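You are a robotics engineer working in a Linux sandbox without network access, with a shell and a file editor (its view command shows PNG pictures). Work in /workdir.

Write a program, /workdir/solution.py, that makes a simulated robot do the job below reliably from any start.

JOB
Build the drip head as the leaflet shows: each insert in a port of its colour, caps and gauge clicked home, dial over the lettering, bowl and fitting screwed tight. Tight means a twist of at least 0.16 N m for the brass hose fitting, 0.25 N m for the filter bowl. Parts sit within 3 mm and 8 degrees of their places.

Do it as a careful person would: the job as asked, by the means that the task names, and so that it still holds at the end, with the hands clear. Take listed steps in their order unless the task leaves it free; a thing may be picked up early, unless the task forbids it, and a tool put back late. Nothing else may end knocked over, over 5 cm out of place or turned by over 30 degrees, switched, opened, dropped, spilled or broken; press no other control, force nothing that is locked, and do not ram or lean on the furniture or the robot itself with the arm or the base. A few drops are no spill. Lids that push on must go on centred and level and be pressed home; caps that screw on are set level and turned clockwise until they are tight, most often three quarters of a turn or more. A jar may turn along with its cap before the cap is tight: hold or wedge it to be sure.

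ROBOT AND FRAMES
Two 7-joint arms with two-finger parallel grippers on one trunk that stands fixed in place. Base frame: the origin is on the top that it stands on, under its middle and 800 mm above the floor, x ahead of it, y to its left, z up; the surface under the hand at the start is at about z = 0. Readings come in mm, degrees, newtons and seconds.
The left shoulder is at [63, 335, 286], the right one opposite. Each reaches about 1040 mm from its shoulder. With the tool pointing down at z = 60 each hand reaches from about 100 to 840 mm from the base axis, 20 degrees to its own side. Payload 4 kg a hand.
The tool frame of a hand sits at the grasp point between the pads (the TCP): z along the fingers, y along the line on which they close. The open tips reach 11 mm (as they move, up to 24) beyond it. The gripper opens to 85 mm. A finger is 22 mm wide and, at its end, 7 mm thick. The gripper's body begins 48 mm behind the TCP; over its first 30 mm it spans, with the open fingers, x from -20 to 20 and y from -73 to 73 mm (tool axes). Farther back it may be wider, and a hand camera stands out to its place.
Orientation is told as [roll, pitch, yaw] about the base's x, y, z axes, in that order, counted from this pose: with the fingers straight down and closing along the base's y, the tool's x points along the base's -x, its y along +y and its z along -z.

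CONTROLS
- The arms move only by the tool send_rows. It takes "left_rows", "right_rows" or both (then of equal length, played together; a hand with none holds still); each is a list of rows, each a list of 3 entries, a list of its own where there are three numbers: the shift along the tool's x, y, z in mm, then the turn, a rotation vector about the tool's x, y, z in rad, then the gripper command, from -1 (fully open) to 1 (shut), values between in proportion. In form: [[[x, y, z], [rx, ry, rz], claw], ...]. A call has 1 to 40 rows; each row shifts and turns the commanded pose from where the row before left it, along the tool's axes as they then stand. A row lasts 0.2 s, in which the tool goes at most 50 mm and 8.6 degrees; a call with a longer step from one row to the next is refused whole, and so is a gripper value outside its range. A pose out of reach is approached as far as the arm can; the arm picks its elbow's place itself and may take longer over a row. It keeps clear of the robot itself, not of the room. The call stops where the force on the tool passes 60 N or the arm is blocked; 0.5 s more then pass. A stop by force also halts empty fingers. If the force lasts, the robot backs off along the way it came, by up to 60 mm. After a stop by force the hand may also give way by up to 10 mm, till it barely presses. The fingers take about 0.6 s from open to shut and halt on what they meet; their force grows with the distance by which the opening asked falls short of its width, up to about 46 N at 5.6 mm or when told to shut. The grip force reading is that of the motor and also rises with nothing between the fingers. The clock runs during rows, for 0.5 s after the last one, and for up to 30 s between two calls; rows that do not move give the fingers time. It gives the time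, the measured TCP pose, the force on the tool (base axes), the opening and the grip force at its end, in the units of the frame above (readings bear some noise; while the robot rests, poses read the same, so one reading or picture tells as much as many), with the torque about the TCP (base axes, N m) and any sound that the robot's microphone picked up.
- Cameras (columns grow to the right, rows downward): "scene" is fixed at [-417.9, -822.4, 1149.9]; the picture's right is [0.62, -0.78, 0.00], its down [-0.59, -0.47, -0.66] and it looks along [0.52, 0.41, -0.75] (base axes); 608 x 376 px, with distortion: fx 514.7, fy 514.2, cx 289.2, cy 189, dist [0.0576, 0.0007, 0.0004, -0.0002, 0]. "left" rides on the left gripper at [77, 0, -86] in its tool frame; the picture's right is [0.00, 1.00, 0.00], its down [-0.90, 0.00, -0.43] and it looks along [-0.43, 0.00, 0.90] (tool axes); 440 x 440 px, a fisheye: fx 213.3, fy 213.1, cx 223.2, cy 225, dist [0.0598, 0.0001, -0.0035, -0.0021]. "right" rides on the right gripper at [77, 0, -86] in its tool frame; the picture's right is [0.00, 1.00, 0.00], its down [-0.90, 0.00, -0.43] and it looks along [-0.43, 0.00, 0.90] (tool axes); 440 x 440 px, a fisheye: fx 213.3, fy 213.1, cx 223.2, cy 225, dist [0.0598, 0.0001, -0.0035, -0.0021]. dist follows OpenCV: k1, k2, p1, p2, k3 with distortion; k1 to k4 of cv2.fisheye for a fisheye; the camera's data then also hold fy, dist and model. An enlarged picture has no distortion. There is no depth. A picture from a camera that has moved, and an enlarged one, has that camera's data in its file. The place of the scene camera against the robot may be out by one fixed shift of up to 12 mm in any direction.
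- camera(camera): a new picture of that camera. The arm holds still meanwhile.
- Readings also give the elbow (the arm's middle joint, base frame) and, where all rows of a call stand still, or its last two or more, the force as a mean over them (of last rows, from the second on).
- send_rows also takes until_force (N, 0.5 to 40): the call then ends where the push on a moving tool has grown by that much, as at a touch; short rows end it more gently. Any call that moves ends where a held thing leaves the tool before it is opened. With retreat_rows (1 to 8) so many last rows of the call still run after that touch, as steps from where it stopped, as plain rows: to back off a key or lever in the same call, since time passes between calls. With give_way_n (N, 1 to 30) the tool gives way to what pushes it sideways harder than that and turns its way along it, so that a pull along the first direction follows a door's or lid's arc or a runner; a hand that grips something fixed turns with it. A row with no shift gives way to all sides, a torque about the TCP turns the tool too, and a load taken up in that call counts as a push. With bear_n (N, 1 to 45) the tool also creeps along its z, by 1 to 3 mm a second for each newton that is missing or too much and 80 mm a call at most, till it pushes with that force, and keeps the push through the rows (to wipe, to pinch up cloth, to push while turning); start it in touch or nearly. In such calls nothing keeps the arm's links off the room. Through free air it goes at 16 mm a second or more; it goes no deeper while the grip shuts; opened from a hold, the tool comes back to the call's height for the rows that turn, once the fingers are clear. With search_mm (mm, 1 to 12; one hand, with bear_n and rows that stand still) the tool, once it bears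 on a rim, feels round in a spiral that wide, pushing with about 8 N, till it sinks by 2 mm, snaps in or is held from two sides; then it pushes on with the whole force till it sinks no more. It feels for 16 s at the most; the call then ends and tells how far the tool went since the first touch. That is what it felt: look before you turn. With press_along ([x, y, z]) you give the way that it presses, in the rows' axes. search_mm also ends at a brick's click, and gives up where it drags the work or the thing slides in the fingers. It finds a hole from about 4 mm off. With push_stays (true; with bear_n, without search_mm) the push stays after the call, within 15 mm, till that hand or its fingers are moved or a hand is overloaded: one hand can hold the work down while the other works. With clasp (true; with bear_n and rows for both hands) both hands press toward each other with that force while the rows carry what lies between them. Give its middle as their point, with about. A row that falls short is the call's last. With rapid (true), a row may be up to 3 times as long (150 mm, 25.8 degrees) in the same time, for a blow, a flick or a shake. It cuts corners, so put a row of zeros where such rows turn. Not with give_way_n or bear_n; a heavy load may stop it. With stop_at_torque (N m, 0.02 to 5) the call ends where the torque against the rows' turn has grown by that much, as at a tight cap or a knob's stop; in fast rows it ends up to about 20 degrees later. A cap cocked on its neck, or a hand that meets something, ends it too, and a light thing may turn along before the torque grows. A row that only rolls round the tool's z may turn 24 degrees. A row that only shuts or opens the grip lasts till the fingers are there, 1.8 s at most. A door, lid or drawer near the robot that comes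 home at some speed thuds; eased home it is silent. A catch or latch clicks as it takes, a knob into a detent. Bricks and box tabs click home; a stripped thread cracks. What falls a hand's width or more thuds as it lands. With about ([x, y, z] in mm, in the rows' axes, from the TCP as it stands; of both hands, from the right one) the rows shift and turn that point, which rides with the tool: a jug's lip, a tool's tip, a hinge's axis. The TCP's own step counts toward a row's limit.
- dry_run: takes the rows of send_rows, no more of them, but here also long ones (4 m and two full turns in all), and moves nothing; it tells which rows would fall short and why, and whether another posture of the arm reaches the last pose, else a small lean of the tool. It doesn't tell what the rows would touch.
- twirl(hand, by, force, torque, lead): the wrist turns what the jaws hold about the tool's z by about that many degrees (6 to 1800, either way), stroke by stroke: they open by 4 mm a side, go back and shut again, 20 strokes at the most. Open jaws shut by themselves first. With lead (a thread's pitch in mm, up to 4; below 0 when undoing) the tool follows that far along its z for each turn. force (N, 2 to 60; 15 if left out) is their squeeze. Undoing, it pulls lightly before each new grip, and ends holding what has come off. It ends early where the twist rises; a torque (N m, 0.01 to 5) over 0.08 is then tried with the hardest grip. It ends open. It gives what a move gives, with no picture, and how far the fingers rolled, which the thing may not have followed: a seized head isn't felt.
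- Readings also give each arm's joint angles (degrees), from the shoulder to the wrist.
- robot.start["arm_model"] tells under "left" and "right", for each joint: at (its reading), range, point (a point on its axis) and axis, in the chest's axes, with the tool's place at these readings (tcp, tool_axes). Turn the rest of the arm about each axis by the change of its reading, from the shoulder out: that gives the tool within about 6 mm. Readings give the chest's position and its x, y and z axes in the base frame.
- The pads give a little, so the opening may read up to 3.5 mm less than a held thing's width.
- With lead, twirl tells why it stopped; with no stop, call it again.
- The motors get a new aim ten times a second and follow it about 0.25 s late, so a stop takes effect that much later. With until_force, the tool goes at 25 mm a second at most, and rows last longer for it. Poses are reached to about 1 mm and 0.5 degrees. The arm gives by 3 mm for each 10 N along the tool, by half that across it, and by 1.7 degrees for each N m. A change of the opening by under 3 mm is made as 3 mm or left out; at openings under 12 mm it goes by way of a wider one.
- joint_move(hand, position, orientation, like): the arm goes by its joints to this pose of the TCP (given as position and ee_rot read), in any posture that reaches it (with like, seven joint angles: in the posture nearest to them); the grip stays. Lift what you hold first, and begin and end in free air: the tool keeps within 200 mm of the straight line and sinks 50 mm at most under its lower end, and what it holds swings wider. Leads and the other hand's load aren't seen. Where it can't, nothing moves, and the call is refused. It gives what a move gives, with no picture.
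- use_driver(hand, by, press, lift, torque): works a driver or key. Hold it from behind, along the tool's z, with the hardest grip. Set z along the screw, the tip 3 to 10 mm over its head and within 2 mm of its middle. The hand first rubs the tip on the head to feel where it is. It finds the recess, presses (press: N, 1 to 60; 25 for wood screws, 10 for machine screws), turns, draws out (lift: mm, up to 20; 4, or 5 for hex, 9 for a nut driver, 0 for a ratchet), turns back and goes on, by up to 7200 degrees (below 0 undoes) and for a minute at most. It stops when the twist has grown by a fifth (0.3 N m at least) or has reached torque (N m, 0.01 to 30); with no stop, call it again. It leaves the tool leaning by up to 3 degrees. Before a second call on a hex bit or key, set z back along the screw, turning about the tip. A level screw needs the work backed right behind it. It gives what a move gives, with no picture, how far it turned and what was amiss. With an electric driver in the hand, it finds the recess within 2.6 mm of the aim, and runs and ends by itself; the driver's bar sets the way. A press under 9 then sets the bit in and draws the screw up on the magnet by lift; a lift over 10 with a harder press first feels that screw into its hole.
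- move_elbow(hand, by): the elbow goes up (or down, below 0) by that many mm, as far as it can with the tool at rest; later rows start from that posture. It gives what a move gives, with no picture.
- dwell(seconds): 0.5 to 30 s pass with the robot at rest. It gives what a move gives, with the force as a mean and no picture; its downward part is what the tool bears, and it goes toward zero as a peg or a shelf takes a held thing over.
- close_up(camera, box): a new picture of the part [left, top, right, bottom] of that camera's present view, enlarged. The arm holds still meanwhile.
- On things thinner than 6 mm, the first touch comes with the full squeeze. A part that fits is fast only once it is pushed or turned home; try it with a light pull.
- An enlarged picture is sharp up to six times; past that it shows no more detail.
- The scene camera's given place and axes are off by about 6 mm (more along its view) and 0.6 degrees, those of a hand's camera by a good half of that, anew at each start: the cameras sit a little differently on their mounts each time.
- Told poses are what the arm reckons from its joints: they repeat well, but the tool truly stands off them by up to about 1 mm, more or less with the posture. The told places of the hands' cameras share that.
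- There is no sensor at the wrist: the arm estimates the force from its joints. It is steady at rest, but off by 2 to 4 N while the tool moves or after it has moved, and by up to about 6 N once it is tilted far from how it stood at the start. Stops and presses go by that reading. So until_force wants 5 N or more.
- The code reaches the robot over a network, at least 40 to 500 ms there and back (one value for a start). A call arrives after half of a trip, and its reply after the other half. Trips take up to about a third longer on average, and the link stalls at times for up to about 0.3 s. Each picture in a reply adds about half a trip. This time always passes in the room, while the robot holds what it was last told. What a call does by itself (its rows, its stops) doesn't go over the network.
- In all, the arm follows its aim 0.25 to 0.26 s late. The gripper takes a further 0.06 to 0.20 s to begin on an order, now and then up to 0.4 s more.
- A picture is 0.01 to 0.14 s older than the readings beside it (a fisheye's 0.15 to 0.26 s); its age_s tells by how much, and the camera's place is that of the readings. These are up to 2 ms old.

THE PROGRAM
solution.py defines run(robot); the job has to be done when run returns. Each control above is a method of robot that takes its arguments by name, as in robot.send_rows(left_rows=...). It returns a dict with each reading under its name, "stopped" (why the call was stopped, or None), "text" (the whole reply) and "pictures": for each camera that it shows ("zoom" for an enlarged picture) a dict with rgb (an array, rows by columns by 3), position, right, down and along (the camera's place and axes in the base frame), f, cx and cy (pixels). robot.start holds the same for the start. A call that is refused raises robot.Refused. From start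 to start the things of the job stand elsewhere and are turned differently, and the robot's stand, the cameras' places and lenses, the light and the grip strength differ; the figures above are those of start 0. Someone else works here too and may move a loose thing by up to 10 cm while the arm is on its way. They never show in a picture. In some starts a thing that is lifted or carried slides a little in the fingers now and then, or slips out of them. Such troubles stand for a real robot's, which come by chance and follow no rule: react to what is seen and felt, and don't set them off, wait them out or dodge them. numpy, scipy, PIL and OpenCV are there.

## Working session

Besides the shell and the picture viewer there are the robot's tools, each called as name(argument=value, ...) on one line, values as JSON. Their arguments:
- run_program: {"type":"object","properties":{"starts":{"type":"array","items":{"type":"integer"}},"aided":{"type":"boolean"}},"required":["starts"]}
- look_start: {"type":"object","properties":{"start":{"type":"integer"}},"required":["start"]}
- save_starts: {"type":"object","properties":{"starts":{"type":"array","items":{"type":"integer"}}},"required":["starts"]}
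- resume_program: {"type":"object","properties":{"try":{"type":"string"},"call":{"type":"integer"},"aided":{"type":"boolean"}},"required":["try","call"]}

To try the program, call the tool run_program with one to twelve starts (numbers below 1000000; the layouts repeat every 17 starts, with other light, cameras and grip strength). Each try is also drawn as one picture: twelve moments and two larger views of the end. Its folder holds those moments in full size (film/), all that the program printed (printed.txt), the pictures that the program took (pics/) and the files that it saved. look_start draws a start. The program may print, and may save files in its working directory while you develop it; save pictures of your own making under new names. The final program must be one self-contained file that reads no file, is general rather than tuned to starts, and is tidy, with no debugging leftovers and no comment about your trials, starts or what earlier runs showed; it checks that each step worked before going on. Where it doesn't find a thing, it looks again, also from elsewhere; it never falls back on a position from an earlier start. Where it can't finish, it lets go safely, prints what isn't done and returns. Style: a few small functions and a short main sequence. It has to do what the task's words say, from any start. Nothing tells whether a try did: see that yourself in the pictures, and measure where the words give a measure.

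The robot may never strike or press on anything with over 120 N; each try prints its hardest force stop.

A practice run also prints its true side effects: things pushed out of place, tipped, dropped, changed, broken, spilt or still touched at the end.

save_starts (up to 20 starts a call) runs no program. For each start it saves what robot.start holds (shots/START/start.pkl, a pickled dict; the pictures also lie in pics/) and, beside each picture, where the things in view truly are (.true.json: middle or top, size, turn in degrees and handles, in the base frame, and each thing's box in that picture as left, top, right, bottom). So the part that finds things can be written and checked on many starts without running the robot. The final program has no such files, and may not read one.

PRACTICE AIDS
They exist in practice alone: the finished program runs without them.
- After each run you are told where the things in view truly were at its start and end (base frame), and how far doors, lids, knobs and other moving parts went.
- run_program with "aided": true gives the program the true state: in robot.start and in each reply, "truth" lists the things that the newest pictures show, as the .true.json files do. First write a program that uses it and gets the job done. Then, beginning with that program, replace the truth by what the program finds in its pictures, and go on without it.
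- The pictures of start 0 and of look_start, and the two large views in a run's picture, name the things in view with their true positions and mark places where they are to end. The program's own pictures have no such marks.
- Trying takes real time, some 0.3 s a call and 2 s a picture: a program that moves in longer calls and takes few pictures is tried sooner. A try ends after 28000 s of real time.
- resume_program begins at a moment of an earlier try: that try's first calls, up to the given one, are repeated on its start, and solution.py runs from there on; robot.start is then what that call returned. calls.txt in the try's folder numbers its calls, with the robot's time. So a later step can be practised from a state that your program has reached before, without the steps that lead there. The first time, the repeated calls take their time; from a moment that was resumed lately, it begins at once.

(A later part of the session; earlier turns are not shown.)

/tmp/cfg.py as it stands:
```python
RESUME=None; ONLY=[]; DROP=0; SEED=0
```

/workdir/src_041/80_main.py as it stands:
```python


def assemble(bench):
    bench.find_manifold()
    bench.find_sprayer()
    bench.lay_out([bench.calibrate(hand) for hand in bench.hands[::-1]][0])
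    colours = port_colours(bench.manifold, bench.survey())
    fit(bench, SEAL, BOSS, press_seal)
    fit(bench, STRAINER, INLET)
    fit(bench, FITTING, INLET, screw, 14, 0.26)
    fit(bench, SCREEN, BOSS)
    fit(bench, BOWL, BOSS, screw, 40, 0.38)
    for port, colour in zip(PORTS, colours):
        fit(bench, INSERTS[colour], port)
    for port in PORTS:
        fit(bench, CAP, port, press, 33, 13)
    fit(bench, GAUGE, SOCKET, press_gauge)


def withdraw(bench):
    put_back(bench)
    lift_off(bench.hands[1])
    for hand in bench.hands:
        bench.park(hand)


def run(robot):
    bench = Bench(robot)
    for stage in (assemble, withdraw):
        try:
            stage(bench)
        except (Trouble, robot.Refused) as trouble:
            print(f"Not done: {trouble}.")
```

```bash
cd /workdir && cat src/65_plan.py src/80_main.py
```

```text
# ---------------------------------------------------------------- choosing how to move a part

HOVER = 70
HEADINGS = range(0, 360, 15)


class Hold:
    """The tool's pose in a part's frame, the width between the pads, and the room on the way in."""

    def __init__(self, tool, width, room, cost):
        self.tool, self.width, self.room, self.cost = tool, width, room, cost

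    def fits(self, kind):
        """Whether the tool is near enough to the part's axis to fit the part from this hold."""
        return abs(self.tool[2, 2]) > np.cos(np.radians(3 if kind in (FITTING, BOWL) else 43))


class Move:
    """One hand's way to take a part, and the poses in which it can let go of it, the best first."""

    def __init__(self, hand, hold, purpose, goals, costs):
        self.hand, self.hold, self.purpose, self.cost = hand, hold, purpose, costs.min()
        self.goals = goals[np.argsort(costs)[:np.isfinite(costs).sum()]]
        self.source = self.grasp = None


def upright(tools):
    return (tools[..., 2, 2] < -0.45) & (abs(tools[..., 2, 1]) < 0.4)


def off_floor(tools, tips, floors):
    """The tool poses, lifted along their pads till the finger tips clear the floor."""
    points = carry(tools, tips)
    depths = ground(points.reshape(-1, 3), floors).reshape(points.shape) - points
    up = Z - tools[0, :3, 1] * tools[0, 2, 1]
    return [pose(up / up[2] * max(0, depth + 1.5)) @ tool
            for tool, depth in zip(tools, depths[..., 2].max(1))]


def looseness(line):
    """How poor a hold is whose line of touch has these points, 1 mm apart, told from the tips."""
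    x, _, depth = -line.T
    length = np.sum((abs(x) < 10.5) & (depth > 0.5))
    if length < 5 or depth[abs(x) < 20].max() > 38:
        return np.inf
    return max(0, 2 - length / 10, 5 - length / 2) + abs(x.mean()) / 20


def bar_holds(part, bar, headings, offsets, floors):
    """The ways to take a part across one of its bars, each as deep as the floor allows."""
    frame, half, width = part.pose @ bar[0], *bar[1:]
    line, tip = carry(frame, np.arange(0.5 - half, half)[:, None] * Z), tip_reach(width)
    tips = np.vstack([rectangle(11, width / 2 + out, [tip]) for out in (0, 14)])
    places = frame @ np.array([pose(offset) for offset in offsets])
    rooms = [room for room in (7, 3.5) if width + 2 * room < FULL_OPENING]
    for (heading, extra), lean in itertools.product(headings, range(0, 360, 10)):
        centred = turn(Z, heading) @ turn(Y, lean) @ DOWN @ pose((10 - tip) * Z)
        for tool in off_floor(places @ centred, tips, floors) if upright(frame @ centred) else ():
            cost = looseness(carry(inv(tool), line) - tip * Z) + extra
            if cost < np.inf:
                yield from (Hold(inv(part.pose) @ tool, width, room, cost) for room in rooms)


def holds(part, floors, makeshift=False):
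    """The ways to take a part across its main bar or, as a makeshift, across its other ones."""
    main, *others = part.kind.bars
    if part.kind is SEAL:
        leans = (-21, -14, 14, 21) if makeshift else (0, -7, 7)
        for yaw, lean in itertools.product(HEADINGS, leans):
            tool = tool_pose((0, 0, 0), yaw) @ turn(Y, lean) @ pose(-tip_reach(46) * Z)
            yield Hold(tool, 26, 19, abs(lean) / 10)
    elif makeshift:
        skews = [(end + skew, 1 + abs(skew) / 4) for end in (0, 180) for skew in range(-24, 25, 12)]
        for bar in others:
            yield from bar_holds(part, bar, skews, patch(12, 3)[:, [0, 2, 1]], floors)
    else:
        offsets = np.linspace(-main[1] * Z, main[1] * Z, 7)
        yield from bar_holds(part, main, [(heading, 0) for heading in HEADINGS], offsets, floors)


def effort(hand, tools):
    """For each tool pose, how awkward it is for an arm; infinite if it is out of the question."""
    stages = tools, tools @ pose(-HOVER * Z), raised(tools, 60)
    load = np.max([strain(hand.side, stage) for stage in stages], axis=0)
    cost = 2 * load ** 2 + 2 * (1 + tools[:, 2, 2]) + 2 * abs(tools[:, 2, 1])
    return np.where((load < 1) & upright(tools), cost, np.inf)


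def risk(tools, width, room, obstacles, floors, own=()):
    """For each tool pose, how near the hand comes to things as it opens or shuts and leaves."""
    opening = width + 2 * room
    opened, body = finger_points(opening), body_points(opening)
    fingers = np.vstack([finger_points(width), opened, opened - 35 * Z])
    body = np.vstack([body, body[::2] - HOVER * Z])
    near = np.minimum(clearance(tools, fingers, obstacles), clearance(tools, opened, own))
    near[clearance(tools, finger_points(opening + 3), floors) < 0.2] = -1
    far = np.minimum(clearance(tools, body, obstacles + floors),
                     clearance(raised(tools, 50), body[::2], obstacles))
    costs = 4 * np.exp(-near.clip(0) / 3) + 3 * np.exp(-far.clip(0) / 10)
    return np.where((near > -1) & (far > 3), costs + (near < 1) * (20 - 4 * near), np.inf)


def pickings(bench, part, makeshift=False):
    """The costs, hands and holds with which a part can be taken, the cheapest first."""
    options, found = list(holds(part, bench.floors, makeshift)), []
    for width, room in {(hold.width, hold.room) for hold in options}:
        alike = [hold for hold in options if (hold.width, hold.room) == (width, room)]
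        tools = part.pose @ np.array([hold.tool for hold in alike])
        costs = risk(tools, width, room, bench.obstacles(part), bench.floors, part.solids)
        costs += [hold.cost for hold in alike] + np.clip(-3 * tools[:, 2, 0] - 1, 0, 1)
        for hand in bench.hands:
            far = norm(hand.aim[:3, 3] - part.centre) > 400
            totals = costs + effort(hand, tools) + hand.wariness(tools) + 0.3 * far
            totals[forearm_gap(hand.side, tools, bench.scenery) < 5] = np.inf
            found += [(total, hand, hold) for total, hold in zip(totals, alike) if total < np.inf]
    hard = bench.doubts(part) or all(total > 6 for total, _, _ in found)
    if not makeshift and (hard or part.kind is GAUGE and not part.stands):
        found += pickings(bench, part, True)
    return sorted(found, key=lambda option: option[0])


def placings(bench, hand, part, hold, goals, extras=0):
    """What it costs to let go of a part at each of the goals; only the easier ones are weighed."""
    tools = goals @ hold.tool
    costs = effort(hand, tools) + extras
    easy = np.argsort(costs)[:min(np.isfinite(costs).sum(), 60)]
    risks = np.full(len(goals), np.inf)
    if len(easy):
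        risks[easy] = risk(tools[easy], hold.width, hold.room, bench.obstacles(part), bench.floors)
    return costs + risks


def plumb_effort(bench, kind, spots, seat):
    """For each spot, how awkward it is for the better arm to point down there and at the seat."""
    places = np.array([pose(spot + kind.middle * Z) for spot in [*spots, seat]])
    efforts = np.min([[effort(hand, places @ turn(Z, yaw) @ DOWN) for hand in bench.hands]
                      for yaw in ALL_ROUND], axis=0)
    return (efforts[:, :-1] + efforts[:, -1:]).min(0).clip(0, 8)


def free_spots(bench, part, seat):
    """A few level places with room round them, from which the seat is easy to reach."""
    floors, obstacles = bench.floors, bench.obstacles(part)
    board, rails = placed(bench.origin, [BOARD, RAILS])
    size = max(part.kind.radius, part.kind.height / 2)
    spots = carry(bench.origin, lattice(range(-210, 100, 10), range(-450, 450, 15), [0]))
    spots, rim = ground(spots, floors), circle(size + 4, 0, size / 2)[0]
    level = np.all([ground(spots + point, floors)[:, 2] == spots[:, 2] for point in rim], axis=0)
    spots = spots[level & (spots[:, 2] < 20)]
    room = distance(spots + 15 * Z, obstacles + [rails])
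    room = np.where(spots[:, 2] > 1, room, np.minimum(room, distance(spots, [board]))) - size
    headroom = np.min([distance(spots + height * Z, obstacles) for height in (180, 260)], axis=0)
    way = norm(spots - part.centre, axis=1) + norm(spots - seat, axis=1)
    merits = 400 + np.minimum(room, 50) + np.minimum(headroom, 110) - way / 8
    merits -= 15 * plumb_effort(bench, part.kind, spots, seat)
    return spots[peaks(spots, (room > 22) * merits, 6, 70)]


def prospects(bench, part, rest, goals, seats):
    """For each pose in which a part can be laid down, what it then costs to bring it upright."""
    ways, costs, on_rim = {}, np.full(len(goals), np.inf), rest[2, 2] > 0.1
    for hold in sorted(holds(Part(part.kind, rest), [TABLE], on_rim), key=lambda hold: hold.cost):
        useful = hold.fits(GAUGE) if part.kind is GAUGE else True
        if useful and upright(hold.tool) and abs((rest @ hold.tool)[2, 1]) < 0.1:
            ways.setdefault(tuple(hold.tool[:3, :3].round(1).ravel()), hold)
    for hand, hold in itertools.product(bench.hands, ways.values()):
        then = placings(bench, hand, part, hold, seats).min() if part.kind is GAUGE else 0
        then += hold.cost * on_rim
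        costs = np.minimum(costs, placings(bench, hand, part, hold, goals, then))
    return np.minimum(costs, 15) + 5 * on_rim


def destinations(bench, part, seat):
    """Where a part may go next, with what that costs later: into its seat, on its foot or side."""
    def detour(goals):
        places = goals[:, :3, 3]
        way = norm(places - part.centre, axis=1) + norm(places - place[:3, 3], axis=1)
        again = sum(4 + 3 * (norm((places - stop) * FLAT, axis=1) < 60) for stop in part.stops)
        return way / 400 + again

    kind, place = part.kind, bench.manifold @ seat.at(seat.release)
    turns = np.array([turn(Z, heading) @ end for heading in HEADINGS for end in kind.ends])
    seats = place @ (turns[:1] if kind is GAUGE else turns)
    if kind is seat.kind:
        yield "seat", seats, 0
    spots = free_spots(bench, part, place[:3, 3])
    if not len(spots):
        return
    if kind is not GAUGE:
        goals = np.concatenate([pose(spot) @ turns for spot in spots])
        later = plumb_effort(bench, kind, spots, place[:3, 3]).repeat(len(turns))
        yield "stand", goals, 5 + detour(goals) + later
    rolls = (0, 180) if kind is GAUGE else () if part.stands else (0,)
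    for rest in [group[0] @ turn(Z, roll) for group in kind.rests()[1:] for roll in rolls]:
        goals = np.array([pose(spot) @ turn(Z, yaw) @ rest for spot in spots for yaw in HEADINGS])
        later = prospects(bench, part, rest, goals, seats)
        yield "lay", goals, 9 + len(part.stops) + detour(goals) + later


def plan(bench, part, seat):
    """The moves that bring a part nearer to its seat, the best first."""
    def settled(bound):
        return len(moves) > 20 and min(move.cost for move in moves) < bound

    picks, moves = pickings(bench, part), []
    marks = [(0, 0, 0), (0, 0, 30), (30 * (part.kind is GAUGE), 0, 0)]
    for purpose, goals, extras in destinations(bench, part, seat):
        known = {}
        for cost, hand, hold in picks:
            if settled(cost + np.min(extras)):
                break
            if purpose != "seat" or hold.fits(part.kind):
                key = hand, *np.round(carry(inv(hold.tool), marks).ravel() / 2)
                if key not in known:
                    known[key] = placings(bench, hand, part, hold, goals, extras)
                if known[key].min() < np.inf:
                    moves.append(Move(hand, hold, purpose, goals, cost + known[key]))
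        if settled(np.min(extras) + 5):
            break
    return sorted(moves, key=lambda move: move.cost)


# ---------------------------------------------------------------- the job

def fit(bench, kind, place, fasten=None, **how):
    """Fits one part and makes it fast; after trouble it takes stock and tries again."""
    seat, troubled = Seat(kind, place), False
    for hand in bench.hands:
        hand.clicked = False
    for _ in range(14):
        try:
            if troubled:
                recover(bench, seat)
            troubled = False
            if seat not in bench.fitted:
                advance(bench, seat)
            if fasten and seat in bench.fitted:
                fasten(bench, seat, **how)
            if seat in bench.fitted:
                seat.pose = seat.at(seat.home)
                return
        except (Trouble, bench.hands[0].robot.Refused) as trouble:
            print(f"Trying again: {trouble}.")
            troubled = True
    raise Trouble(f"the {kind.name} could not be fitted, nor what comes after it")


def assemble(bench):
    bench.find_manifold()
    bench.find_sprayer()
    bench.calibrate()
    colours = port_colours(bench.manifold, bench.survey())
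    fit(bench, SEAL, BOSS, press_seal)
    fit(bench, STRAINER, INLET)
    fit(bench, FITTING, INLET, screw, depth=14, torque=0.26)
    fit(bench, SCREEN, BOSS)
    fit(bench, BOWL, BOSS, screw, depth=40, torque=0.38)
    for port, colour in zip(PORTS, colours):
        fit(bench, INSERTS[colour], port)
    for port in PORTS:
        fit(bench, CAP, port, press, shoulder=33, opening=13)
    fit(bench, GAUGE, SOCKET, press_gauge)


def withdraw(bench):
    put_back(bench)
    lift_off(bench.hands[1])
    for hand in bench.hands:
        bench.park(hand)


def run(robot):
    bench = Bench(robot)
    for stage in (assemble, withdraw):
        try:
            stage(bench)
        except (Trouble, robot.Refused) as trouble:
            print(f"Not done: {trouble}.")
```

```bash
cd /workdir && cat src/70_work.py
```

```text
# ---------------------------------------------------------------- moving parts

# The heights of a part's foot: clear of its seat, where it is let go, at rest, and home.
DEPTHS = {SEAL: (88.5, 88.5, 63, 49), STRAINER: (63.5, 55, 49, 49), FITTING: (77, 55, 55, 49),
          SCREEN: (84.4, 67.6, 67.6, 67.6), BOWL: (117.6, 60.2, 60.2, 54.5), CAP: (77, 50, 50, 49),
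          GAUGE: (65.4, 50, 50, 48.3), **dict.fromkeys(INSERTS.values(), (63.2, 55, 49, 49))}
# Where a part is offered to its seat: along the line of sight, which is least sure, and across it.
FEELS = [(0, 0), (-1.7, 0), (1.7, 0), (0, 0), (-3.4, 0), (3.4, 0), (0, -1.5), (0, 1.5),
         (-5.1, 0), (5.1, 0), (-1.7, -1.5), (1.7, 1.5), (-1.7, 1.5), (1.7, -1.5)]


class Seat(Part):
    """A part in its place on the manifold, in the manifold's frame."""

    def __init__(self, kind, place):
        self.place, self.examined, self.turned = place, False, 0
        self.clear, self.release, self.rest, self.home = DEPTHS[kind]
        super().__init__(kind, self.at(self.rest))

    def at(self, height):
        return pose(self.place + height * Z)


def inspect(bench, hand, part, views):
    """Corrects a part's pose by a close look; tells whether the hand is still well over it."""
    kind, hover, screens = part.kind, hand.aim, nearby(bench.screens(part), part.centre, 200)
    views.append(hand.look(part.corners(22)))
    seen = fit_loose(kind, part.pose, views, screens, 8, 0.08)
    if len(views) == 1 and (seen.score < 0.5 or angle(views[0].eye - part.centre, Z) > 48):
        views[:0] = bench.surround(part.centre, [(yaw, 170, 55, 55) for yaw in (90, -90)], hand)
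        seen = fit_loose(kind, part.pose, views, screens, 16, 0)
    stayed = hand.aim is hover
    if seen.score < 0.4 or stayed and likeness(kind, seen.pose, views[-1:], screens) < 0.3:
        hand.failures.append(hover @ pose(HOVER * Z))
        raise Trouble(f"the {kind.name} is not where it was seen")
    error = norm(seen.corners(0) - part.corners(0), axis=1).max()
    part.pose, part.score = seen.pose, seen.score
    return stayed and error < 3 + len(views)


def reach_for(bench, part, moves):
    """Brings an open hand over a part, for the best of the moves that an arm can make."""
    tried = []
    for move in moves:
        hand, tool = move.hand, part.pose @ move.hold.tool
        alike = (h is hand and np.allclose(T[:3, :3], tool[:3, :3], atol=0.2) for h, T in tried)
        if len(tried) < 12 and not any(alike):
            tried.append((hand, tool))
            hand.asked = move.hold.width + 2 * move.hold.room
            if bench.travel(hand, tool @ pose(-HOVER * Z), [tool, raised(tool, 60)]):
                return move
    raise Trouble(f"neither hand gets at the {part.kind.name}")


def approach(bench, part, seat):
    """Chooses a move, and chooses again as long as a close look finds the part elsewhere."""
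    views = []
    for _ in range(4):
        move = reach_for(bench, part, plan(bench, part, seat))
        if inspect(bench, move.hand, part, views):
            return move
    raise Trouble(f"the {part.kind.name} does not keep its place")


def take(move, part):
    """Grips a part and lifts it. The hold counts as a failure till the move is carried out."""
    hand, hold = move.hand, move.hold
    tool = part.pose @ hold.tool
    hand.failures.append(tool)
    hand.settle(tool @ pose(-45 * Z))
    hand.feel(45 * tool[:3, 2])
    miss = (inv(tool) @ hand.pose)[:3, 3]
    if abs(miss[2]) > 4.5 or abs(hand.grip(hold.width - 6) - hold.width) > 4:
        let_go(move)
        raise Trouble(f"the fingers did not close on the {part.kind.name}")
    move.source, move.grasp = hand.aim, inv(hold.tool @ pose(miss * (1, 0, 1)))
    hand.load = Part(part.kind, move.grasp).corners(0)
    hand.move(raised(hand.aim, 20), raised(hand.aim, 50), step=15)


def let_go(move):
    hand = move.hand
    hand.load = np.zeros((0, 3))
    hand.grip(move.hold.width + 2 * move.hold.room)
    hand.move(hand.aim @ pose(-20 * Z), hand.aim @ pose(-HOVER * Z), step=15)


def bring(bench, move, part, height):
    """Carries the held part to a place over the best goal that the arm can reach."""
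    for goal in move.goals[:20]:
        tool = goal @ move.hold.tool
        if bench.travel(move.hand, raised(tool, height), [tool, tool @ pose(-HOVER * Z)], part):
            return goal
    raise Trouble(f"the {move.hand.side} arm cannot bring the {part.kind.name} where it has to go")


def check_grasp(move, part, also=np.zeros((0, 3))):
    """Looks at the held part, which may have slid, and at some points near it."""
    hand = move.hand
    held = Part(part.kind, hand.pose @ move.grasp)
    view = hand.look(np.vstack([held.corners(12), also]))
    if abs(hand.read("opening") - move.hold.width) > 4:
        raise Trouble(f"the {part.kind.name} is no longer held as it was")
    if part.kind is not SEAL:
        seen = fit_held(part.kind, held.pose, view, [])
        if seen.score > 0.3:
            move.grasp = inv(hand.pose) @ seen.pose
        elif seen.score < 0.15 and move.purpose == "seat":
            raise Trouble(f"the {part.kind.name} has turned in the hand")
    return view


def put_down(bench, move, part):
    """Sets the held part down on the bench."""
    hand = move.hand
    goal = bring(bench, move, part, 30)
    check_grasp(move, part)
    hand.settle(raised(goal @ inv(move.grasp), 8))
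    hand.feel(-16 * Z, 6)
    part.pose = pose((hand.pose @ move.grasp - goal)[:3, 3] * FLAT) @ goal
    part.stops.append(part.centre)
    let_go(move)


def insert(bench, move, part, seat):
    """Lowers the held part into its seat and lets go; where it meets the rim, it feels round."""
    hand, clear = move.hand, seat.clear - seat.release
    lookout = clear + 8 + min(1.7 * part.kind.radius, 28)
    goal = inv(bench.manifold) @ bring(bench, move, part, lookout)
    for along, across in FEELS:
        view = check_grasp(move, part, carry(bench.manifold, seat.place + rectangle(28, 28, [55])))
        held = Part(part.kind, hand.pose @ move.grasp)
        if not bench.refit([view], seat.place, held.solids) and not seat.examined:
            raise Trouble(f"the {part.kind.name}'s seat is not where it was")
        target = bench.manifold @ goal
        sight = unit((target[:3, 3] - view.eye) * FLAT)
        tool = pose(along * sight + across * np.cross(Z, sight)) @ target @ inv(move.grasp)
        hand.settle(raised(tool, clear + 4 * (clear > 0)))
        if part.kind is SEAL:
            return let_go(move)
        hand.feel(-(clear + 9) * Z, 6)
        if hand.pose[2, 3] - tool[2, 3] < 4:
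            return let_go(move)
        hand.move(raised(tool, lookout), step=10)
    raise Trouble(f"the {part.kind.name} does not go into its seat")


def is_seated(bench, seat, views):
    """Whether the views show a part in the seat. The seal may lie askew; its pose is noted."""
    screens = nearby(bench.screens(seat), carry(bench.manifold, [seat.place + 90 * Z]), 100)
    if seat.kind is SEAL:
        seen = fit_leaning(Part(SEAL, bench.manifold @ seat.at(54)), views, screens)
        seat.pose = inv(bench.manifold) @ seen.pose
        return seen.score > 0.4 and norm((seat.centre - seat.place) * FLAT) < 12
    tries = [bench.manifold @ seat.at(z) for z in np.arange(seat.rest, seat.home - 1, -2.8)]
    tries.append(shifted(seat.kind.shape, tries, views, patch(3, 1), screens))
    return any(likeness(seat.kind, T, views, screens) > 0.35 for T in tries)


def advance(bench, seat):
    """Brings a part to its seat, or to a place on the bench if it has to be turned or freed."""
    part = bench.part = bench.choose(seat.kind)
    move = bench.move = approach(bench, part, seat)
    take(move, part)
    if move.purpose == "seat":
        insert(bench, move, part, seat)
        part.pose = bench.manifold @ seat.pose
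        if not is_seated(bench, seat, [move.hand.look(part.corners(25))]):
            raise Trouble(f"the {seat.kind.name} is not to be seen in its seat")
        bench.loose.remove(part)
        bench.fitted.append(seat)
    else:
        put_down(bench, move, part)
    move.hand.failures.pop()
    bench.part = bench.move = None


def put_back(bench):
    """Sets down a part that is still held, where it was taken from if the arm gets there."""
    move, part = bench.move, bench.part
    if move and len(move.hand.load):
        hand = move.hand
        if hand.grip(hand.asked) > hand.asked + 2.5:
            hand.send([raised(hand.aim, 25)], step=10)
            bench.travel(hand, raised(move.source, 30), but=part)
            hand.feel(-hand.pose[2, 3] * Z)
        part.pose = hand.pose @ move.grasp
        let_go(move)


def recover(bench, seat):
    """After trouble: frees the hands, and looks at the seat and for the part in question."""
    put_back(bench)
    lift_off(bench.hands[1])
    if seat in bench.fitted:
        bench.fitted.remove(seat)
    bench.follow_manifold()
    views = bench.examine(seat.place)
    seat.examined, part, bench.part, bench.move = True, bench.part, None, None
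    if is_seated(bench, seat, views) and (seat.rest > seat.home or is_felt(bench, seat)):
        bench.fitted.append(seat)
    if part in bench.loose:
        bench.loose.remove(part)
        bench.doubted.append(part)
        if bench.missing(part.kind):
            bench.search(part.centre)


# ---------------------------------------------------------------- making parts fast

def stand_over(bench, hands, seat, tools, opening, avoid=(), extras=0):
    """Brings a hand over the easiest of some tool poses, which are told in the manifold's frame."""
    poses, options = bench.manifold @ np.array(tools), []
    risks = risk(raised(poses, 8), opening, 2, bench.obstacles(seat) + [*avoid], bench.floors)
    for hand in hands:
        off = (hand.aim - poses)[:, :3]
        way = 2 * (norm(off[..., 3], axis=1) > 200) + norm(off[..., :3], axis=(1, 2)) / 5
        costs = risks.clip(0, 20) + extras + effort(hand, poses) + hand.wariness(poses) + way
        options += [(cost, hand, tool) for cost, tool in zip(costs, tools) if cost < np.inf]
    for _, hand, tool in sorted(options, key=lambda option: option[0])[:30]:
        hand.asked, place, T = opening, tool[:3, 3] * FLAT, bench.manifold @ tool
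        if bench.travel(hand, raised(T, 45), [raised(T, -3)]):
            view = hand.look(carry(bench.manifold, place + rectangle(45, 45, (DECK, tool[2, 3]))))
            if not bench.refit([view], place) and not seat.examined:
                raise Trouble(f"the {seat.kind.name}'s seat is not where it was")
            return hand, bench.manifold @ tool
    raise Trouble(f"no hand gets to the {seat.kind.name}")


def tips_over(bench, seat, height, opening, leans=(0, -8, 8), yaws=HEADINGS):
    """Brings a hand over a seat; gives it and the pose in which its tips are at that height."""
    tools = [tool_pose(seat.place + height * Z, yaw) @ turn(Y, lean)
             @ pose((-11 * np.sign(lean), 0, -tip_reach(opening)))
             for yaw in yaws for lean in leans]
    extras = np.tile(np.abs(leans), len(yaws)) / 3
    return stand_over(bench, bench.hands, seat, tools, opening, extras=extras)


def bear_down(hand, tool, start, limit, spread=0):
    """Presses down from `start` over a pose till it is there, it clicks, or the force is too high.

    The hand gives way to forces from the side, and where it meets resistance the fingers part by up
    to `spread`. It lifts off again and tells how far short its tips stayed.
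    """
    hand.settle(raised(tool, start))
    unloaded, opening = hand.read("force"), hand.asked
    for _ in range(20):
        force = hand.read("force") - unloaded
        short = (hand.pose - tool)[2, 3] + tip_reach(opening) - tip_reach(hand.asked)
        if hand.clicked or force[2] > limit or short < 0.7:
            break
        hand.asked = min(hand.asked + 3.5 * (force[2] > 7), opening + spread)
        step = min(short + 0.5, 5 if force[2] < limit - 8 else 3)
        hand.send([pose(0.1 * force * FLAT - step * Z) @ hand.aim], touching=True)
    hand.move(raised(tool, start), raised(tool, 30), step=10)
    hand.asked = opening
    return short


def is_felt(bench, seat):
    """Whether the finger tips meet the top of a part that drops into its seat."""
    hand, tool = tips_over(bench, seat, seat.home + seat.kind.height - 6, 2 * seat.kind.radius - 8)
    return abs(bear_down(hand, tool, 12, 8) - 6) < 3


def press(bench, seat, shoulder, opening):
    """Presses a part till it clicks, on its face that lies at the height `shoulder`."""
    hand, tool = tips_over(bench, seat, seat.home + shoulder - 6, opening)
    bear_down(hand, tool, 13, 49)
    if not any(each.clicked for each in bench.hands):
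        hand.failures.append(tool)
        raise Trouble(f"the {seat.kind.name} has not clicked home")


def level_seal(bench, seat):
    """Presses the high side of a seal that lies askew down and outward."""
    high = unit(-seat.pose[:3, 2] * FLAT)
    rim = carry(seat.pose, circle(SEAL.radius, SEAL.height, 3)[0]) - seat.place
    opening = min(2 * (rim @ high).max() - 8, 45)
    yaws = compass(high) + np.array([80, 90, 100, -80, -90, -100])
    hand, tool = tips_over(bench, seat, seat.centre[2] + 3, opening, [0], yaws)
    bear_down(hand, tool, 16, 28, 45 - opening)


def sink_seal(bench, seat):
    """Walks the seal down its boss in short strokes, crosswise in turn, so that it stays level."""
    hand, tool = tips_over(bench, seat, seat.home + SEAL.height, 45, [0])
    crosswise = [T for T in pivoted(tool, tool, Z, (90, -90)) if hand.reaches([raised(T, 30), T])]
    for depth in np.arange(seat.pose[2, 3] - seat.home - 4, -6, -4):
        for T in (tool, *crosswise[:1]):
            hand.move(raised(T, 30))
            bear_down(hand, raised(T, depth), 12, 26)


def press_seal(bench, seat):
    """Presses the seal till it is seen to lie flat round the foot of its boss."""
    for _ in range(8):
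        bench.fitted.remove(seat)
        if not is_seated(bench, seat, bench.examine(seat.place)):
            raise Trouble("the seal has left its boss")
        bench.fitted.append(seat)
        tilt = angle(seat.pose[:3, 2], Z)
        if tilt < 4 and seat.pose[2, 3] < seat.home + 1.5:
            return
        (level_seal if tilt > 7 else sink_seal)(bench, seat)
    raise Trouble("the seal does not go home")


def press_gauge(bench, seat):
    """Presses the gauge home, provided that its dial faces the lettering."""
    views = bench.examine(seat.place)
    seen = fit_resting(GAUGE, bench.manifold @ seat.pose, views, bench.screens(seat), 2)
    if angle(seen.pose[:3, 0], bench.manifold[:3, 0]) > 4:
        bench.fitted.remove(seat)
        bench.loose.append(seen)
    else:
        press(bench, seat, GAUGE.height, 0)


def hold_down(bench, hand, seat):
    """Has a hand bear on the manifold between its farthest ports, leaning away from the seat."""
    spot = PORTS[[0, 1, 3, 4]].mean(0) + (DECK + 3) * Z
    tools = [tool_pose(spot, yaw, (x, y, 0)) @ pose(-tip_reach(0) * Z)
             for yaw in HEADINGS for x in (15, 25) for y in (-10, 0, 10, 20)]
    swept = placed(bench.manifold, [rod(seat.place + 150 * Z, seat.place + 500 * Z, 130)])
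    hand, tool = stand_over(bench, [hand], seat, tools, 0, swept)
    hand.settle(raised(tool, 8))
    hand.bearing = True
    if not hand.feel(-20 * Z):
        raise Trouble("the manifold is not to be felt")
    hand.send([hand.aim] * 6, bear_n=20, push_stays=True, press_along=(-hand.aim[2, :3]).tolist())


def lift_off(hand):
    if hand.bearing:
        hand.bearing = False
        hand.send([raised(hand.aim, 25), raised(hand.aim, 70)], step=10)


def screw(bench, seat, depth, torque):
    """Turns a part clockwise till it is tight, while the other hand holds the manifold down."""
    hand, helper = bench.hands
    hold_down(bench, helper, seat)
    opening = 2 * seat.kind.radius + 12
    place = seat.place + (seat.rest + depth + tip_reach(opening)) * Z
    _, tool = stand_over(bench, [hand], seat, [tool_pose(place, yaw) for yaw in HEADINGS], opening)
    hand.settle(raised(tool, 30))
    hand.feel(-30 * Z)
    for _ in range(4):
        reply = hand.note(hand.robot.twirl(hand=hand.side, by=720, force=30, torque=torque, lead=3))
        hand.aim, tight = hand.pose, "rose to the torque" in reply["text"]
        seat.turned += reply["fingers rolled"]
        if tight:
            break
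    hand.move(raised(hand.aim, 20), raised(hand.aim, 70), step=15)
    lift_off(helper)
    if not tight or seat.turned < 540:
        raise Trouble(f"the {seat.kind.name} has not run down its thread and become tight")
```

```bash
cd /workdir && cat exp/dbg.py mk.sh build.sh lg.sh; ls runs | tail -20
```

```text
# ---- development tracing
import pickle, time, sys
np.set_printoptions(suppress=True, precision=1, linewidth=200)
NAMES={'red flow insert':'red insert','green flow insert':'green insert','blue flow insert':'blue insert','inlet strainer':'strainer','orange seal':'seal','filter screen':'screen','barbed cap':'cap','brass hose fitting':'fitting','filter bowl':'bowl','pressure gauge':'gauge'}
KINDS = [SEAL, STRAINER, SCREEN, FITTING, BOWL, *INSERTS.values(), CAP, GAUGE]
G=dict(n=0,calls=0,pics=0,t0=time.time(),truth=[],clock=0,views=[])
def log(*a):
    with open('log.txt','a') as f: _print(f"[{G['calls']} {G['clock']:.0f}s {time.time()-G['t0']:.0f}r]",*a,file=f)
import builtins
_print=builtins.print
def print(*a): log('>>>',*a); _print(*a)
class Pk(pickle.Pickler):
    def persistent_id(s,o): return ('k',o.name) if isinstance(o,Kind) else ('r',0) if isinstance(o,Spy) else ('c',o.__name__) if isinstance(o,type) and o.__name__ in ('Bench','Hand','Part','Seat') else None
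class Un(pickle.Unpickler):
    def persistent_load(s,p): return [k for k in KINDS if k.name==p[1]][0] if p[0]=='k' else G['robot'] if p[0]=='r' else globals()[p[1]]
def save(b): Pk(open(f"state{G.get('step',0):02d}.pkl",'wb')).dump((G['calls'],G.get('step',0),G['colours'],b.__dict__))
def terr(kind,T):
    c=carry(T,[kind.height/2*Z])[0]
    L=[(np.linalg.norm(c-t['centre']),t) for t in G['truth'] if NAMES.get(t['name'])==kind.name]
    if not L: return ''
    d,t=min(L,key=lambda x:x[0]); return f"err {c-t['centre']} tilt {t.get('tilt')}"
def shot(tag,view,items,scr=[]):
    im=np.round(view.tone**2-4)[:,:,::-1].astype(np.uint8).copy()
    for shape,T,col in items:
        for u in view.pixels(view.trace(shape,T,2.0,scr)[0]): cv2.circle(im,(int(round(u[0])),int(round(u[1]))),0,col,-1)
    G['n']+=1; cv2.putText(im,f"{G['n']} {tag}",(3,14),0,0.5,(0,255,255),1); cv2.imwrite(f"d{G['n']:03d}.jpg",im,[1,92]); return f"#{G['n']}"
def tl(T): return f"t{angle(T[:3,2],-Z):.0f}{'u' if T[2,0]>0.05 else 'd' if T[2,0]<-0.05 else ''}y{tilt_and_yaw(T)[1]:.0f}"
def wrap(owner,name):
    def deco(f):
        orig=getattr(owner,name) if owner else globals()[name]
        g=lambda *a,**k: f(orig,*a,**k)
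        setattr(owner,name,g) if owner else globals().__setitem__(name,g)
    return deco
class Spy:
    def __init__(s,r): s.r=r; s.start=r.start; s.Refused=r.Refused; G['truth']=r.start.get('truth',[])
    def __getattr__(s,n):
        def f(**k):
            r=getattr(s.r,n)(**k); G['calls']+=1
            G['truth']=r.get('truth') or G['truth']; G['clock']=r.get('clock',G['clock'])
            if n=='joint_move': log('    unwind',k['hand'],r['stopped'])
            if n=='twirl' or 'bear_n' in k: log('   ',n,r['stopped'],{a:b for a,b in r.items() if not a.startswith(('left','right','chest','clock','text','pictures','truth','stopped'))},[r[x] for x in r if x.endswith('_position') and (k.get('hand','?') in x or x[:-9]+'_rows' in k)],r['right_force'])
            elif r.get('heard') or r.get('stopped') and 'changed by' not in r['stopped']: log('    !',r.get('heard'),r.get('stopped'))
            if n=='send_rows' and 'short' in r['text']: log('    short:',r['text'][:200].replace('\n',' '))
            if n=='dry_run' and 'fall short' in r['text']: G['dry']=G.get('dry',0)+1; G['why']=r['text']
            return r
        return f
def swv(h):
    w,e=forearm(h.side,h.pose); s=SHOULDERS[h.side]; o=unit(w-s); a=h.read('elbow')-s; c=e-s; a=a-o*(a@o); c=c-o*(c@o)
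    return angle(a,c)*np.sign(np.cross(c,a)@o), e[2]-h.read('elbow')[2], w[2]
@wrap(Hand,'raise_elbow')
def _(o,h):
    a=swv(h); n=G['calls']; p=h.pose; o(h); open('elbow.txt','a').write(f"{n} {h.side} {sys._getframe(2).f_lineno} {a[0]:.0f} {a[1]:.0f} {a[2]:.0f} {swv(h)[0]:.0f}\n")
    if G['calls']>n: log(f"    elbow {h.side} swivel {a[0]:.0f} sunk {a[1]:.0f} wrist z {a[2]:.0f} -> {swv(h)[0]:.0f} sunk {swv(h)[1]:.0f} tool moved {norm((h.pose-p)[:3,3]):.1f}",h.reply['stopped'])
@wrap(Hand,'grip')
def _(o,h,w):
    was=h.asked; r=o(h,w)
    if w<was-3: log(f"  grip {was:.0f}>{w:.0f} read {r:.1f} force {h.read('grasp_force')}")
    return r
@wrap(Hand,'outlet')
def _(o,h,T,s):
    r=o(h,T,s)
    if not np.allclose(r,T) and G.get('out')!=T.tobytes(): G['out']=T.tobytes(); log('    outlet',T[:3,3],(r-T)[:2,3])
    return r
@wrap(Hand,'look')
def _(o,h,p):
    G['view']=o(h,p); return G['view']
@wrap(None,'find_sprayer')
def _(o,views,place):
    r=o(views,place); F=r and r[3][0]
    log('sprayer',len(views),r and (F[:3,3]-place,rotvec(F)[2]),*[shot('sprayer',v,[(Shape(*[turned([(26,0),(26,105)],frame=pose((0,y,0))) for y in (-17,17)],turned([(8,44),(8,58)],frame=pose(212*Z)@turn(X,90))),F@pose(-95*Z),(0,0,255))] if r else []) for v in views[:2]]); return r
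@wrap(Bench,'detect')
def _(o,b,views,*a):
    old=list(b.loose); o(b,views,*a)
    for p in b.loose:
        if p not in old: log('  found',p.kind.name,p.centre,'|' if p.stands else '_',f'{p.score:.2f}',terr(p.kind,p.pose))
    if len(views)<=4:
        for v in views: shot('search',v,[(p.kind.shape,p.pose,(0,0,255)) for p in b.loose])
@wrap(None,'reach_for')
def _(o,b,part,moves):
    G['dry']=0
    try: m=o(b,part,moves)
    except Trouble: log('  noway',len(moves),G['dry'],G.get('why','')[:300]); raise
    log(f"{part.kind.name} {part.centre} {m.purpose} {m.hand.side} cost {m.cost:.1f} (#{moves.index(m)}, dry {G['dry']}) {tl(part.pose@m.hold.tool)} > {tl(m.goals[0]@m.hold.tool)} w{m.hold.width} r{m.hold.room}"); return m
@wrap(None,'fit_loose')
def _(o,*a):
    G['seen']=o(*a); return G['seen']
@wrap(None,'inspect')
def _(o,b,h,part,views):
    old=part.corners(0); e='?'; n=len(views)
    try: e=o(b,h,part,views); return e
    finally: log(f"  inspect {e} n{len(views)} {G['seen'].score:.2f} moved {np.linalg.norm(G['seen'].corners(0)-old,axis=1).max():.1f}",terr(part.kind,G['seen'].pose),*[shot('inspect',v,[(part.kind.shape,G['seen'].pose,(0,0,255))]) for v in (views[n:] or views)[::2]])
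@wrap(None,'fit_held')
def _(o,kind,T,view,scr):
    p=o(kind,T,view,scr); h=view.hand.pose; c=[kind.middle*Z]
    log(f"  held {p.score:.2f} slid {(carry(p.pose,c)-carry(T,c))[0]@h[:3,:3]} rot {rotvec(p.pose@np.linalg.inv(T))@h[:3,:3]} op {view.hand.read('opening')}",terr(kind,p.pose),shot('held',view,[(kind.shape,p.pose,(0,0,255))])); return p
@wrap(Bench,'refit')
def _(o,b,views,place,*a,**k):
    old=b.manifold; sc=[]; om=match
    globals()['match']=lambda *a:(sc.append(om(*a)),G.__setitem__('sh',a))[0] or sc[-1]
    try: r=o(b,views,place,*a,**k)
    finally: globals()['match']=om
    log(f"  refit {r} {np.round(np.array(sc)*100)} by {(carry(b.manifold,[place])-carry(old,[place]))[0][:2]} at {carry(b.manifold,[place])[0][:2]} yaw {rotvec(b.manifold)[2]:.2f}",views and shot('refit',views[-1],[(G['sh'][0],b.manifold,(0,255,255))],G['sh'][3])); return r
@wrap(Hand,'feel')
def _(o,h,shift,*a):
    p=h.pose[:3,3]; r=o(h,shift,*a); log(f"  feel {r} went {(h.pose[:3,3]-p)@unit(shift):.1f}/{np.linalg.norm(shift):.0f} side {h.pose[:3,3]-p-unit(shift)*((h.pose[:3,3]-p)@unit(shift))} F {h.read('force')}"); return r
@wrap(None,'is_seated')
def _(o,b,seat,views):
    sc=[]; ol=likeness
    globals()['likeness']=lambda *a:(sc.append(ol(*a)),sc[-1])[1]
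    r=o(b,seat,views); globals()['likeness']=ol
    T=b.manifold@seat.pose; log('  seated',r,len(views),np.round(np.array(sc)*100),f'z{seat.pose[2,3]:.1f} a{angle(seat.pose[:3,2],Z):.0f}' if seat.kind is SEAL else '',terr(seat.kind,T),shot('seated',views[0],[(seat.kind.shape,T,(0,0,255))])); return r
@wrap(None,'bear_down')
def _(o,*a):
    tr=[]; os=Hand.send
    def send(h,*a,**k):
        r=os(h,*a,**k)
        if k.get('touching'): tr.append(f"{h.pose[2,3]-tip_reach(h.asked):.1f}:{h.read('force')[2]:.0f}"); G['F']=h.read('force'); G['tl']=h.side+tl(h.pose)
        return r
    Hand.send=send
    try: return o(*a)
    finally: Hand.send=os; b,seat=G['seat']; log('  press',G.get('tl'),' '.join(tr),G.get('F'),terr(seat.kind,b.manifold@pose(seat.place+seat.home*Z)))
@wrap(None,'screw')
def _(o,b,seat,**a):
    r=o(b,seat,**a); log('  screw',r,terr(seat.kind,b.manifold@pose(seat.place+seat.home*Z))); return r
@wrap(None,'stand_over')
def _(o,b,hands,seat,*a,**k):
    G['dry']=0; G['seat']=b,seat; h,T=o(b,hands,seat,*a,**k); log('  over',seat.kind.name,h.side,tl(T),'dry',G['dry']); return h,T
@wrap(None,'port_colours')
def _(o,*a):
    if not RESUME: G['colours']=o(*a); log(G['colours'])
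    return G['colours']
@wrap(None,'fit')
def _(o,b,kind,place,*a,**k):
    if G.get('step',0)==0 and not RESUME: save(b); log('SAVED 0')
    G['step']=G.get('step',0)+1
    if G['step'] in ONLY or not ONLY and G['step']>G.get('skip',0):
        o(b,kind,place,*a,**k); save(b); log('DONE',G['step'],kind.name)
@wrap(None,'run')
def _(o,robot):
    G['robot']=Spy(robot)
    if RESUME:
        G['calls'],G['skip'],G['colours'],d=Un(open(RESUME,'rb')).load(); d.setdefault('sprayer',[]); [h.__dict__.setdefault('camera',h.__dict__.get('eye')) for h in d['hands']]; survey=Bench.survey; [p.__dict__.setdefault('stops',[]) for p in d['loose']]
        Bench.__init__=lambda b,r: b.__dict__.update(d)
        Bench.find_manifold=Bench.find_sprayer=Bench.calibrate=Bench.lay_out=lambda *a: None
        Bench.survey=lambda b: survey(b) if G.get('step') else None
    try: o(G['robot'])
    finally: log('end')
DROP=globals().get('DROP',0)
if DROP:
    @wrap(Hand,'move')
    def _(o,h,*path,step=40.0):
        rng=G.setdefault('rng',np.random.default_rng(int(abs(h.robot.start['right_position'][1])*10+abs(h.robot.start['left_position'][0])*10)+SEED))
        if len(h.load) and not G.get('back') and len(path)>1 and rng.random()<DROP*(0.3 if len(path)==2 else 0.7):
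            rows=h.rows(path,step)[:38]; rows=rows[:rng.integers(1,len(rows)+1)]; c=rows[0][2]
            rows[-1][2]=max(c-0.4,-1); h.robot.send_rows(**{h.side+'_rows':rows+[[[0,0,0],[0,0,0],max(c-0.4,-1)]]})
            h.note(h.robot.send_rows(**{h.side+'_rows':[[[0,0,0],[0,0,0],c]]})); h.aim=h.pose
            log('  DROP at',h.pose[:3,3]); raise Trouble('test drop')
        return o(h,*path,step=step)
    @wrap(None,'put_back')
    def _(o,b):
        G['back']=True
        try: return o(b)
        finally: G['back']=False
    @wrap(None,'fit')
    def _(o,b,*a,**k):
        try: o(b,*a,**k)
        except Trouble as t: print('FAILED',t); put_back(b); lift_off(b.hands[1]); b.part=b.move=None
@wrap(Bench,'search')
def _(o,b,place):
    o(b,place); ms=[k for k in KINDS if b.missing(k)]
    for k in ms:
        log('  STILL MISSING',k.name,'near',place,[(t['centre'],t.get('tilt')) for t in G['truth'] if NAMES.get(t['name'])==k.name and not any(np.linalg.norm(carry(T,[k.height/2*Z])[0]-t['centre'])<15 for T in [p.pose for p in b.loose if p.kind is k]+[b.manifold@p.pose for p in b.fitted if p.kind is k])])
        if G.get('colours'): Pk(open(f"miss{G['calls']:04d}.pkl",'wb')).dump((G['calls'],G.get('step',0),G['colours'],b.__dict__))
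@wrap(Hand,'look')
def _(o,h,p):
    r=o(h,p); open('sides.txt','a').write(f"{G['calls']} {h.side} {h.read('opening')}\n"); return r
#!/bin/bash
# usage: mk.sh [state.pkl|-] [steps]   (development build with tracing)
cd /workdir; R=None; [ -n "$1" ] && [ "$1" != - ] && R="'/workdir/$1'"
echo "RESUME=$R; ONLY=[$2]; DROP=${DROP:-0}; SEED=${SEED:-0}" > /tmp/cfg.py; ./build.sh /tmp/cfg.py exp/dbg.py
#!/bin/bash
# usage: build.sh main.py  (concatenates the numbered sources and the given main)
cd /workdir; cat src/[1-8]*.py "$@" > solution.py; python3 -m py_compile solution.py
#!/bin/bash
# usage: lg.sh run_start [sed range] : compact log
sed -n "${2:-1,\$}p" /workdir/runs/$1/log.txt | grep -v "refit True\|  over \|snap None" | sed -E 's/ [0-9]+s [0-9]+r\]/]/; s/  +/ /g; s/side \[[^]]*\] //; s/ \((right|left) hand\)//; s/cost //; s/; the commanded pose.*//; s/\[ /[/g' | cut -c1-${3:-170}
038_start7
038_start9
039_start3
040_start9
041_start11
042_start31
042_start32
042_start33
042_start34
042_start35
042_start36
042_start37
042_start38
042_start43
042_start46
044_start33
045_start33
045_start34
045_start38
045_start43
```

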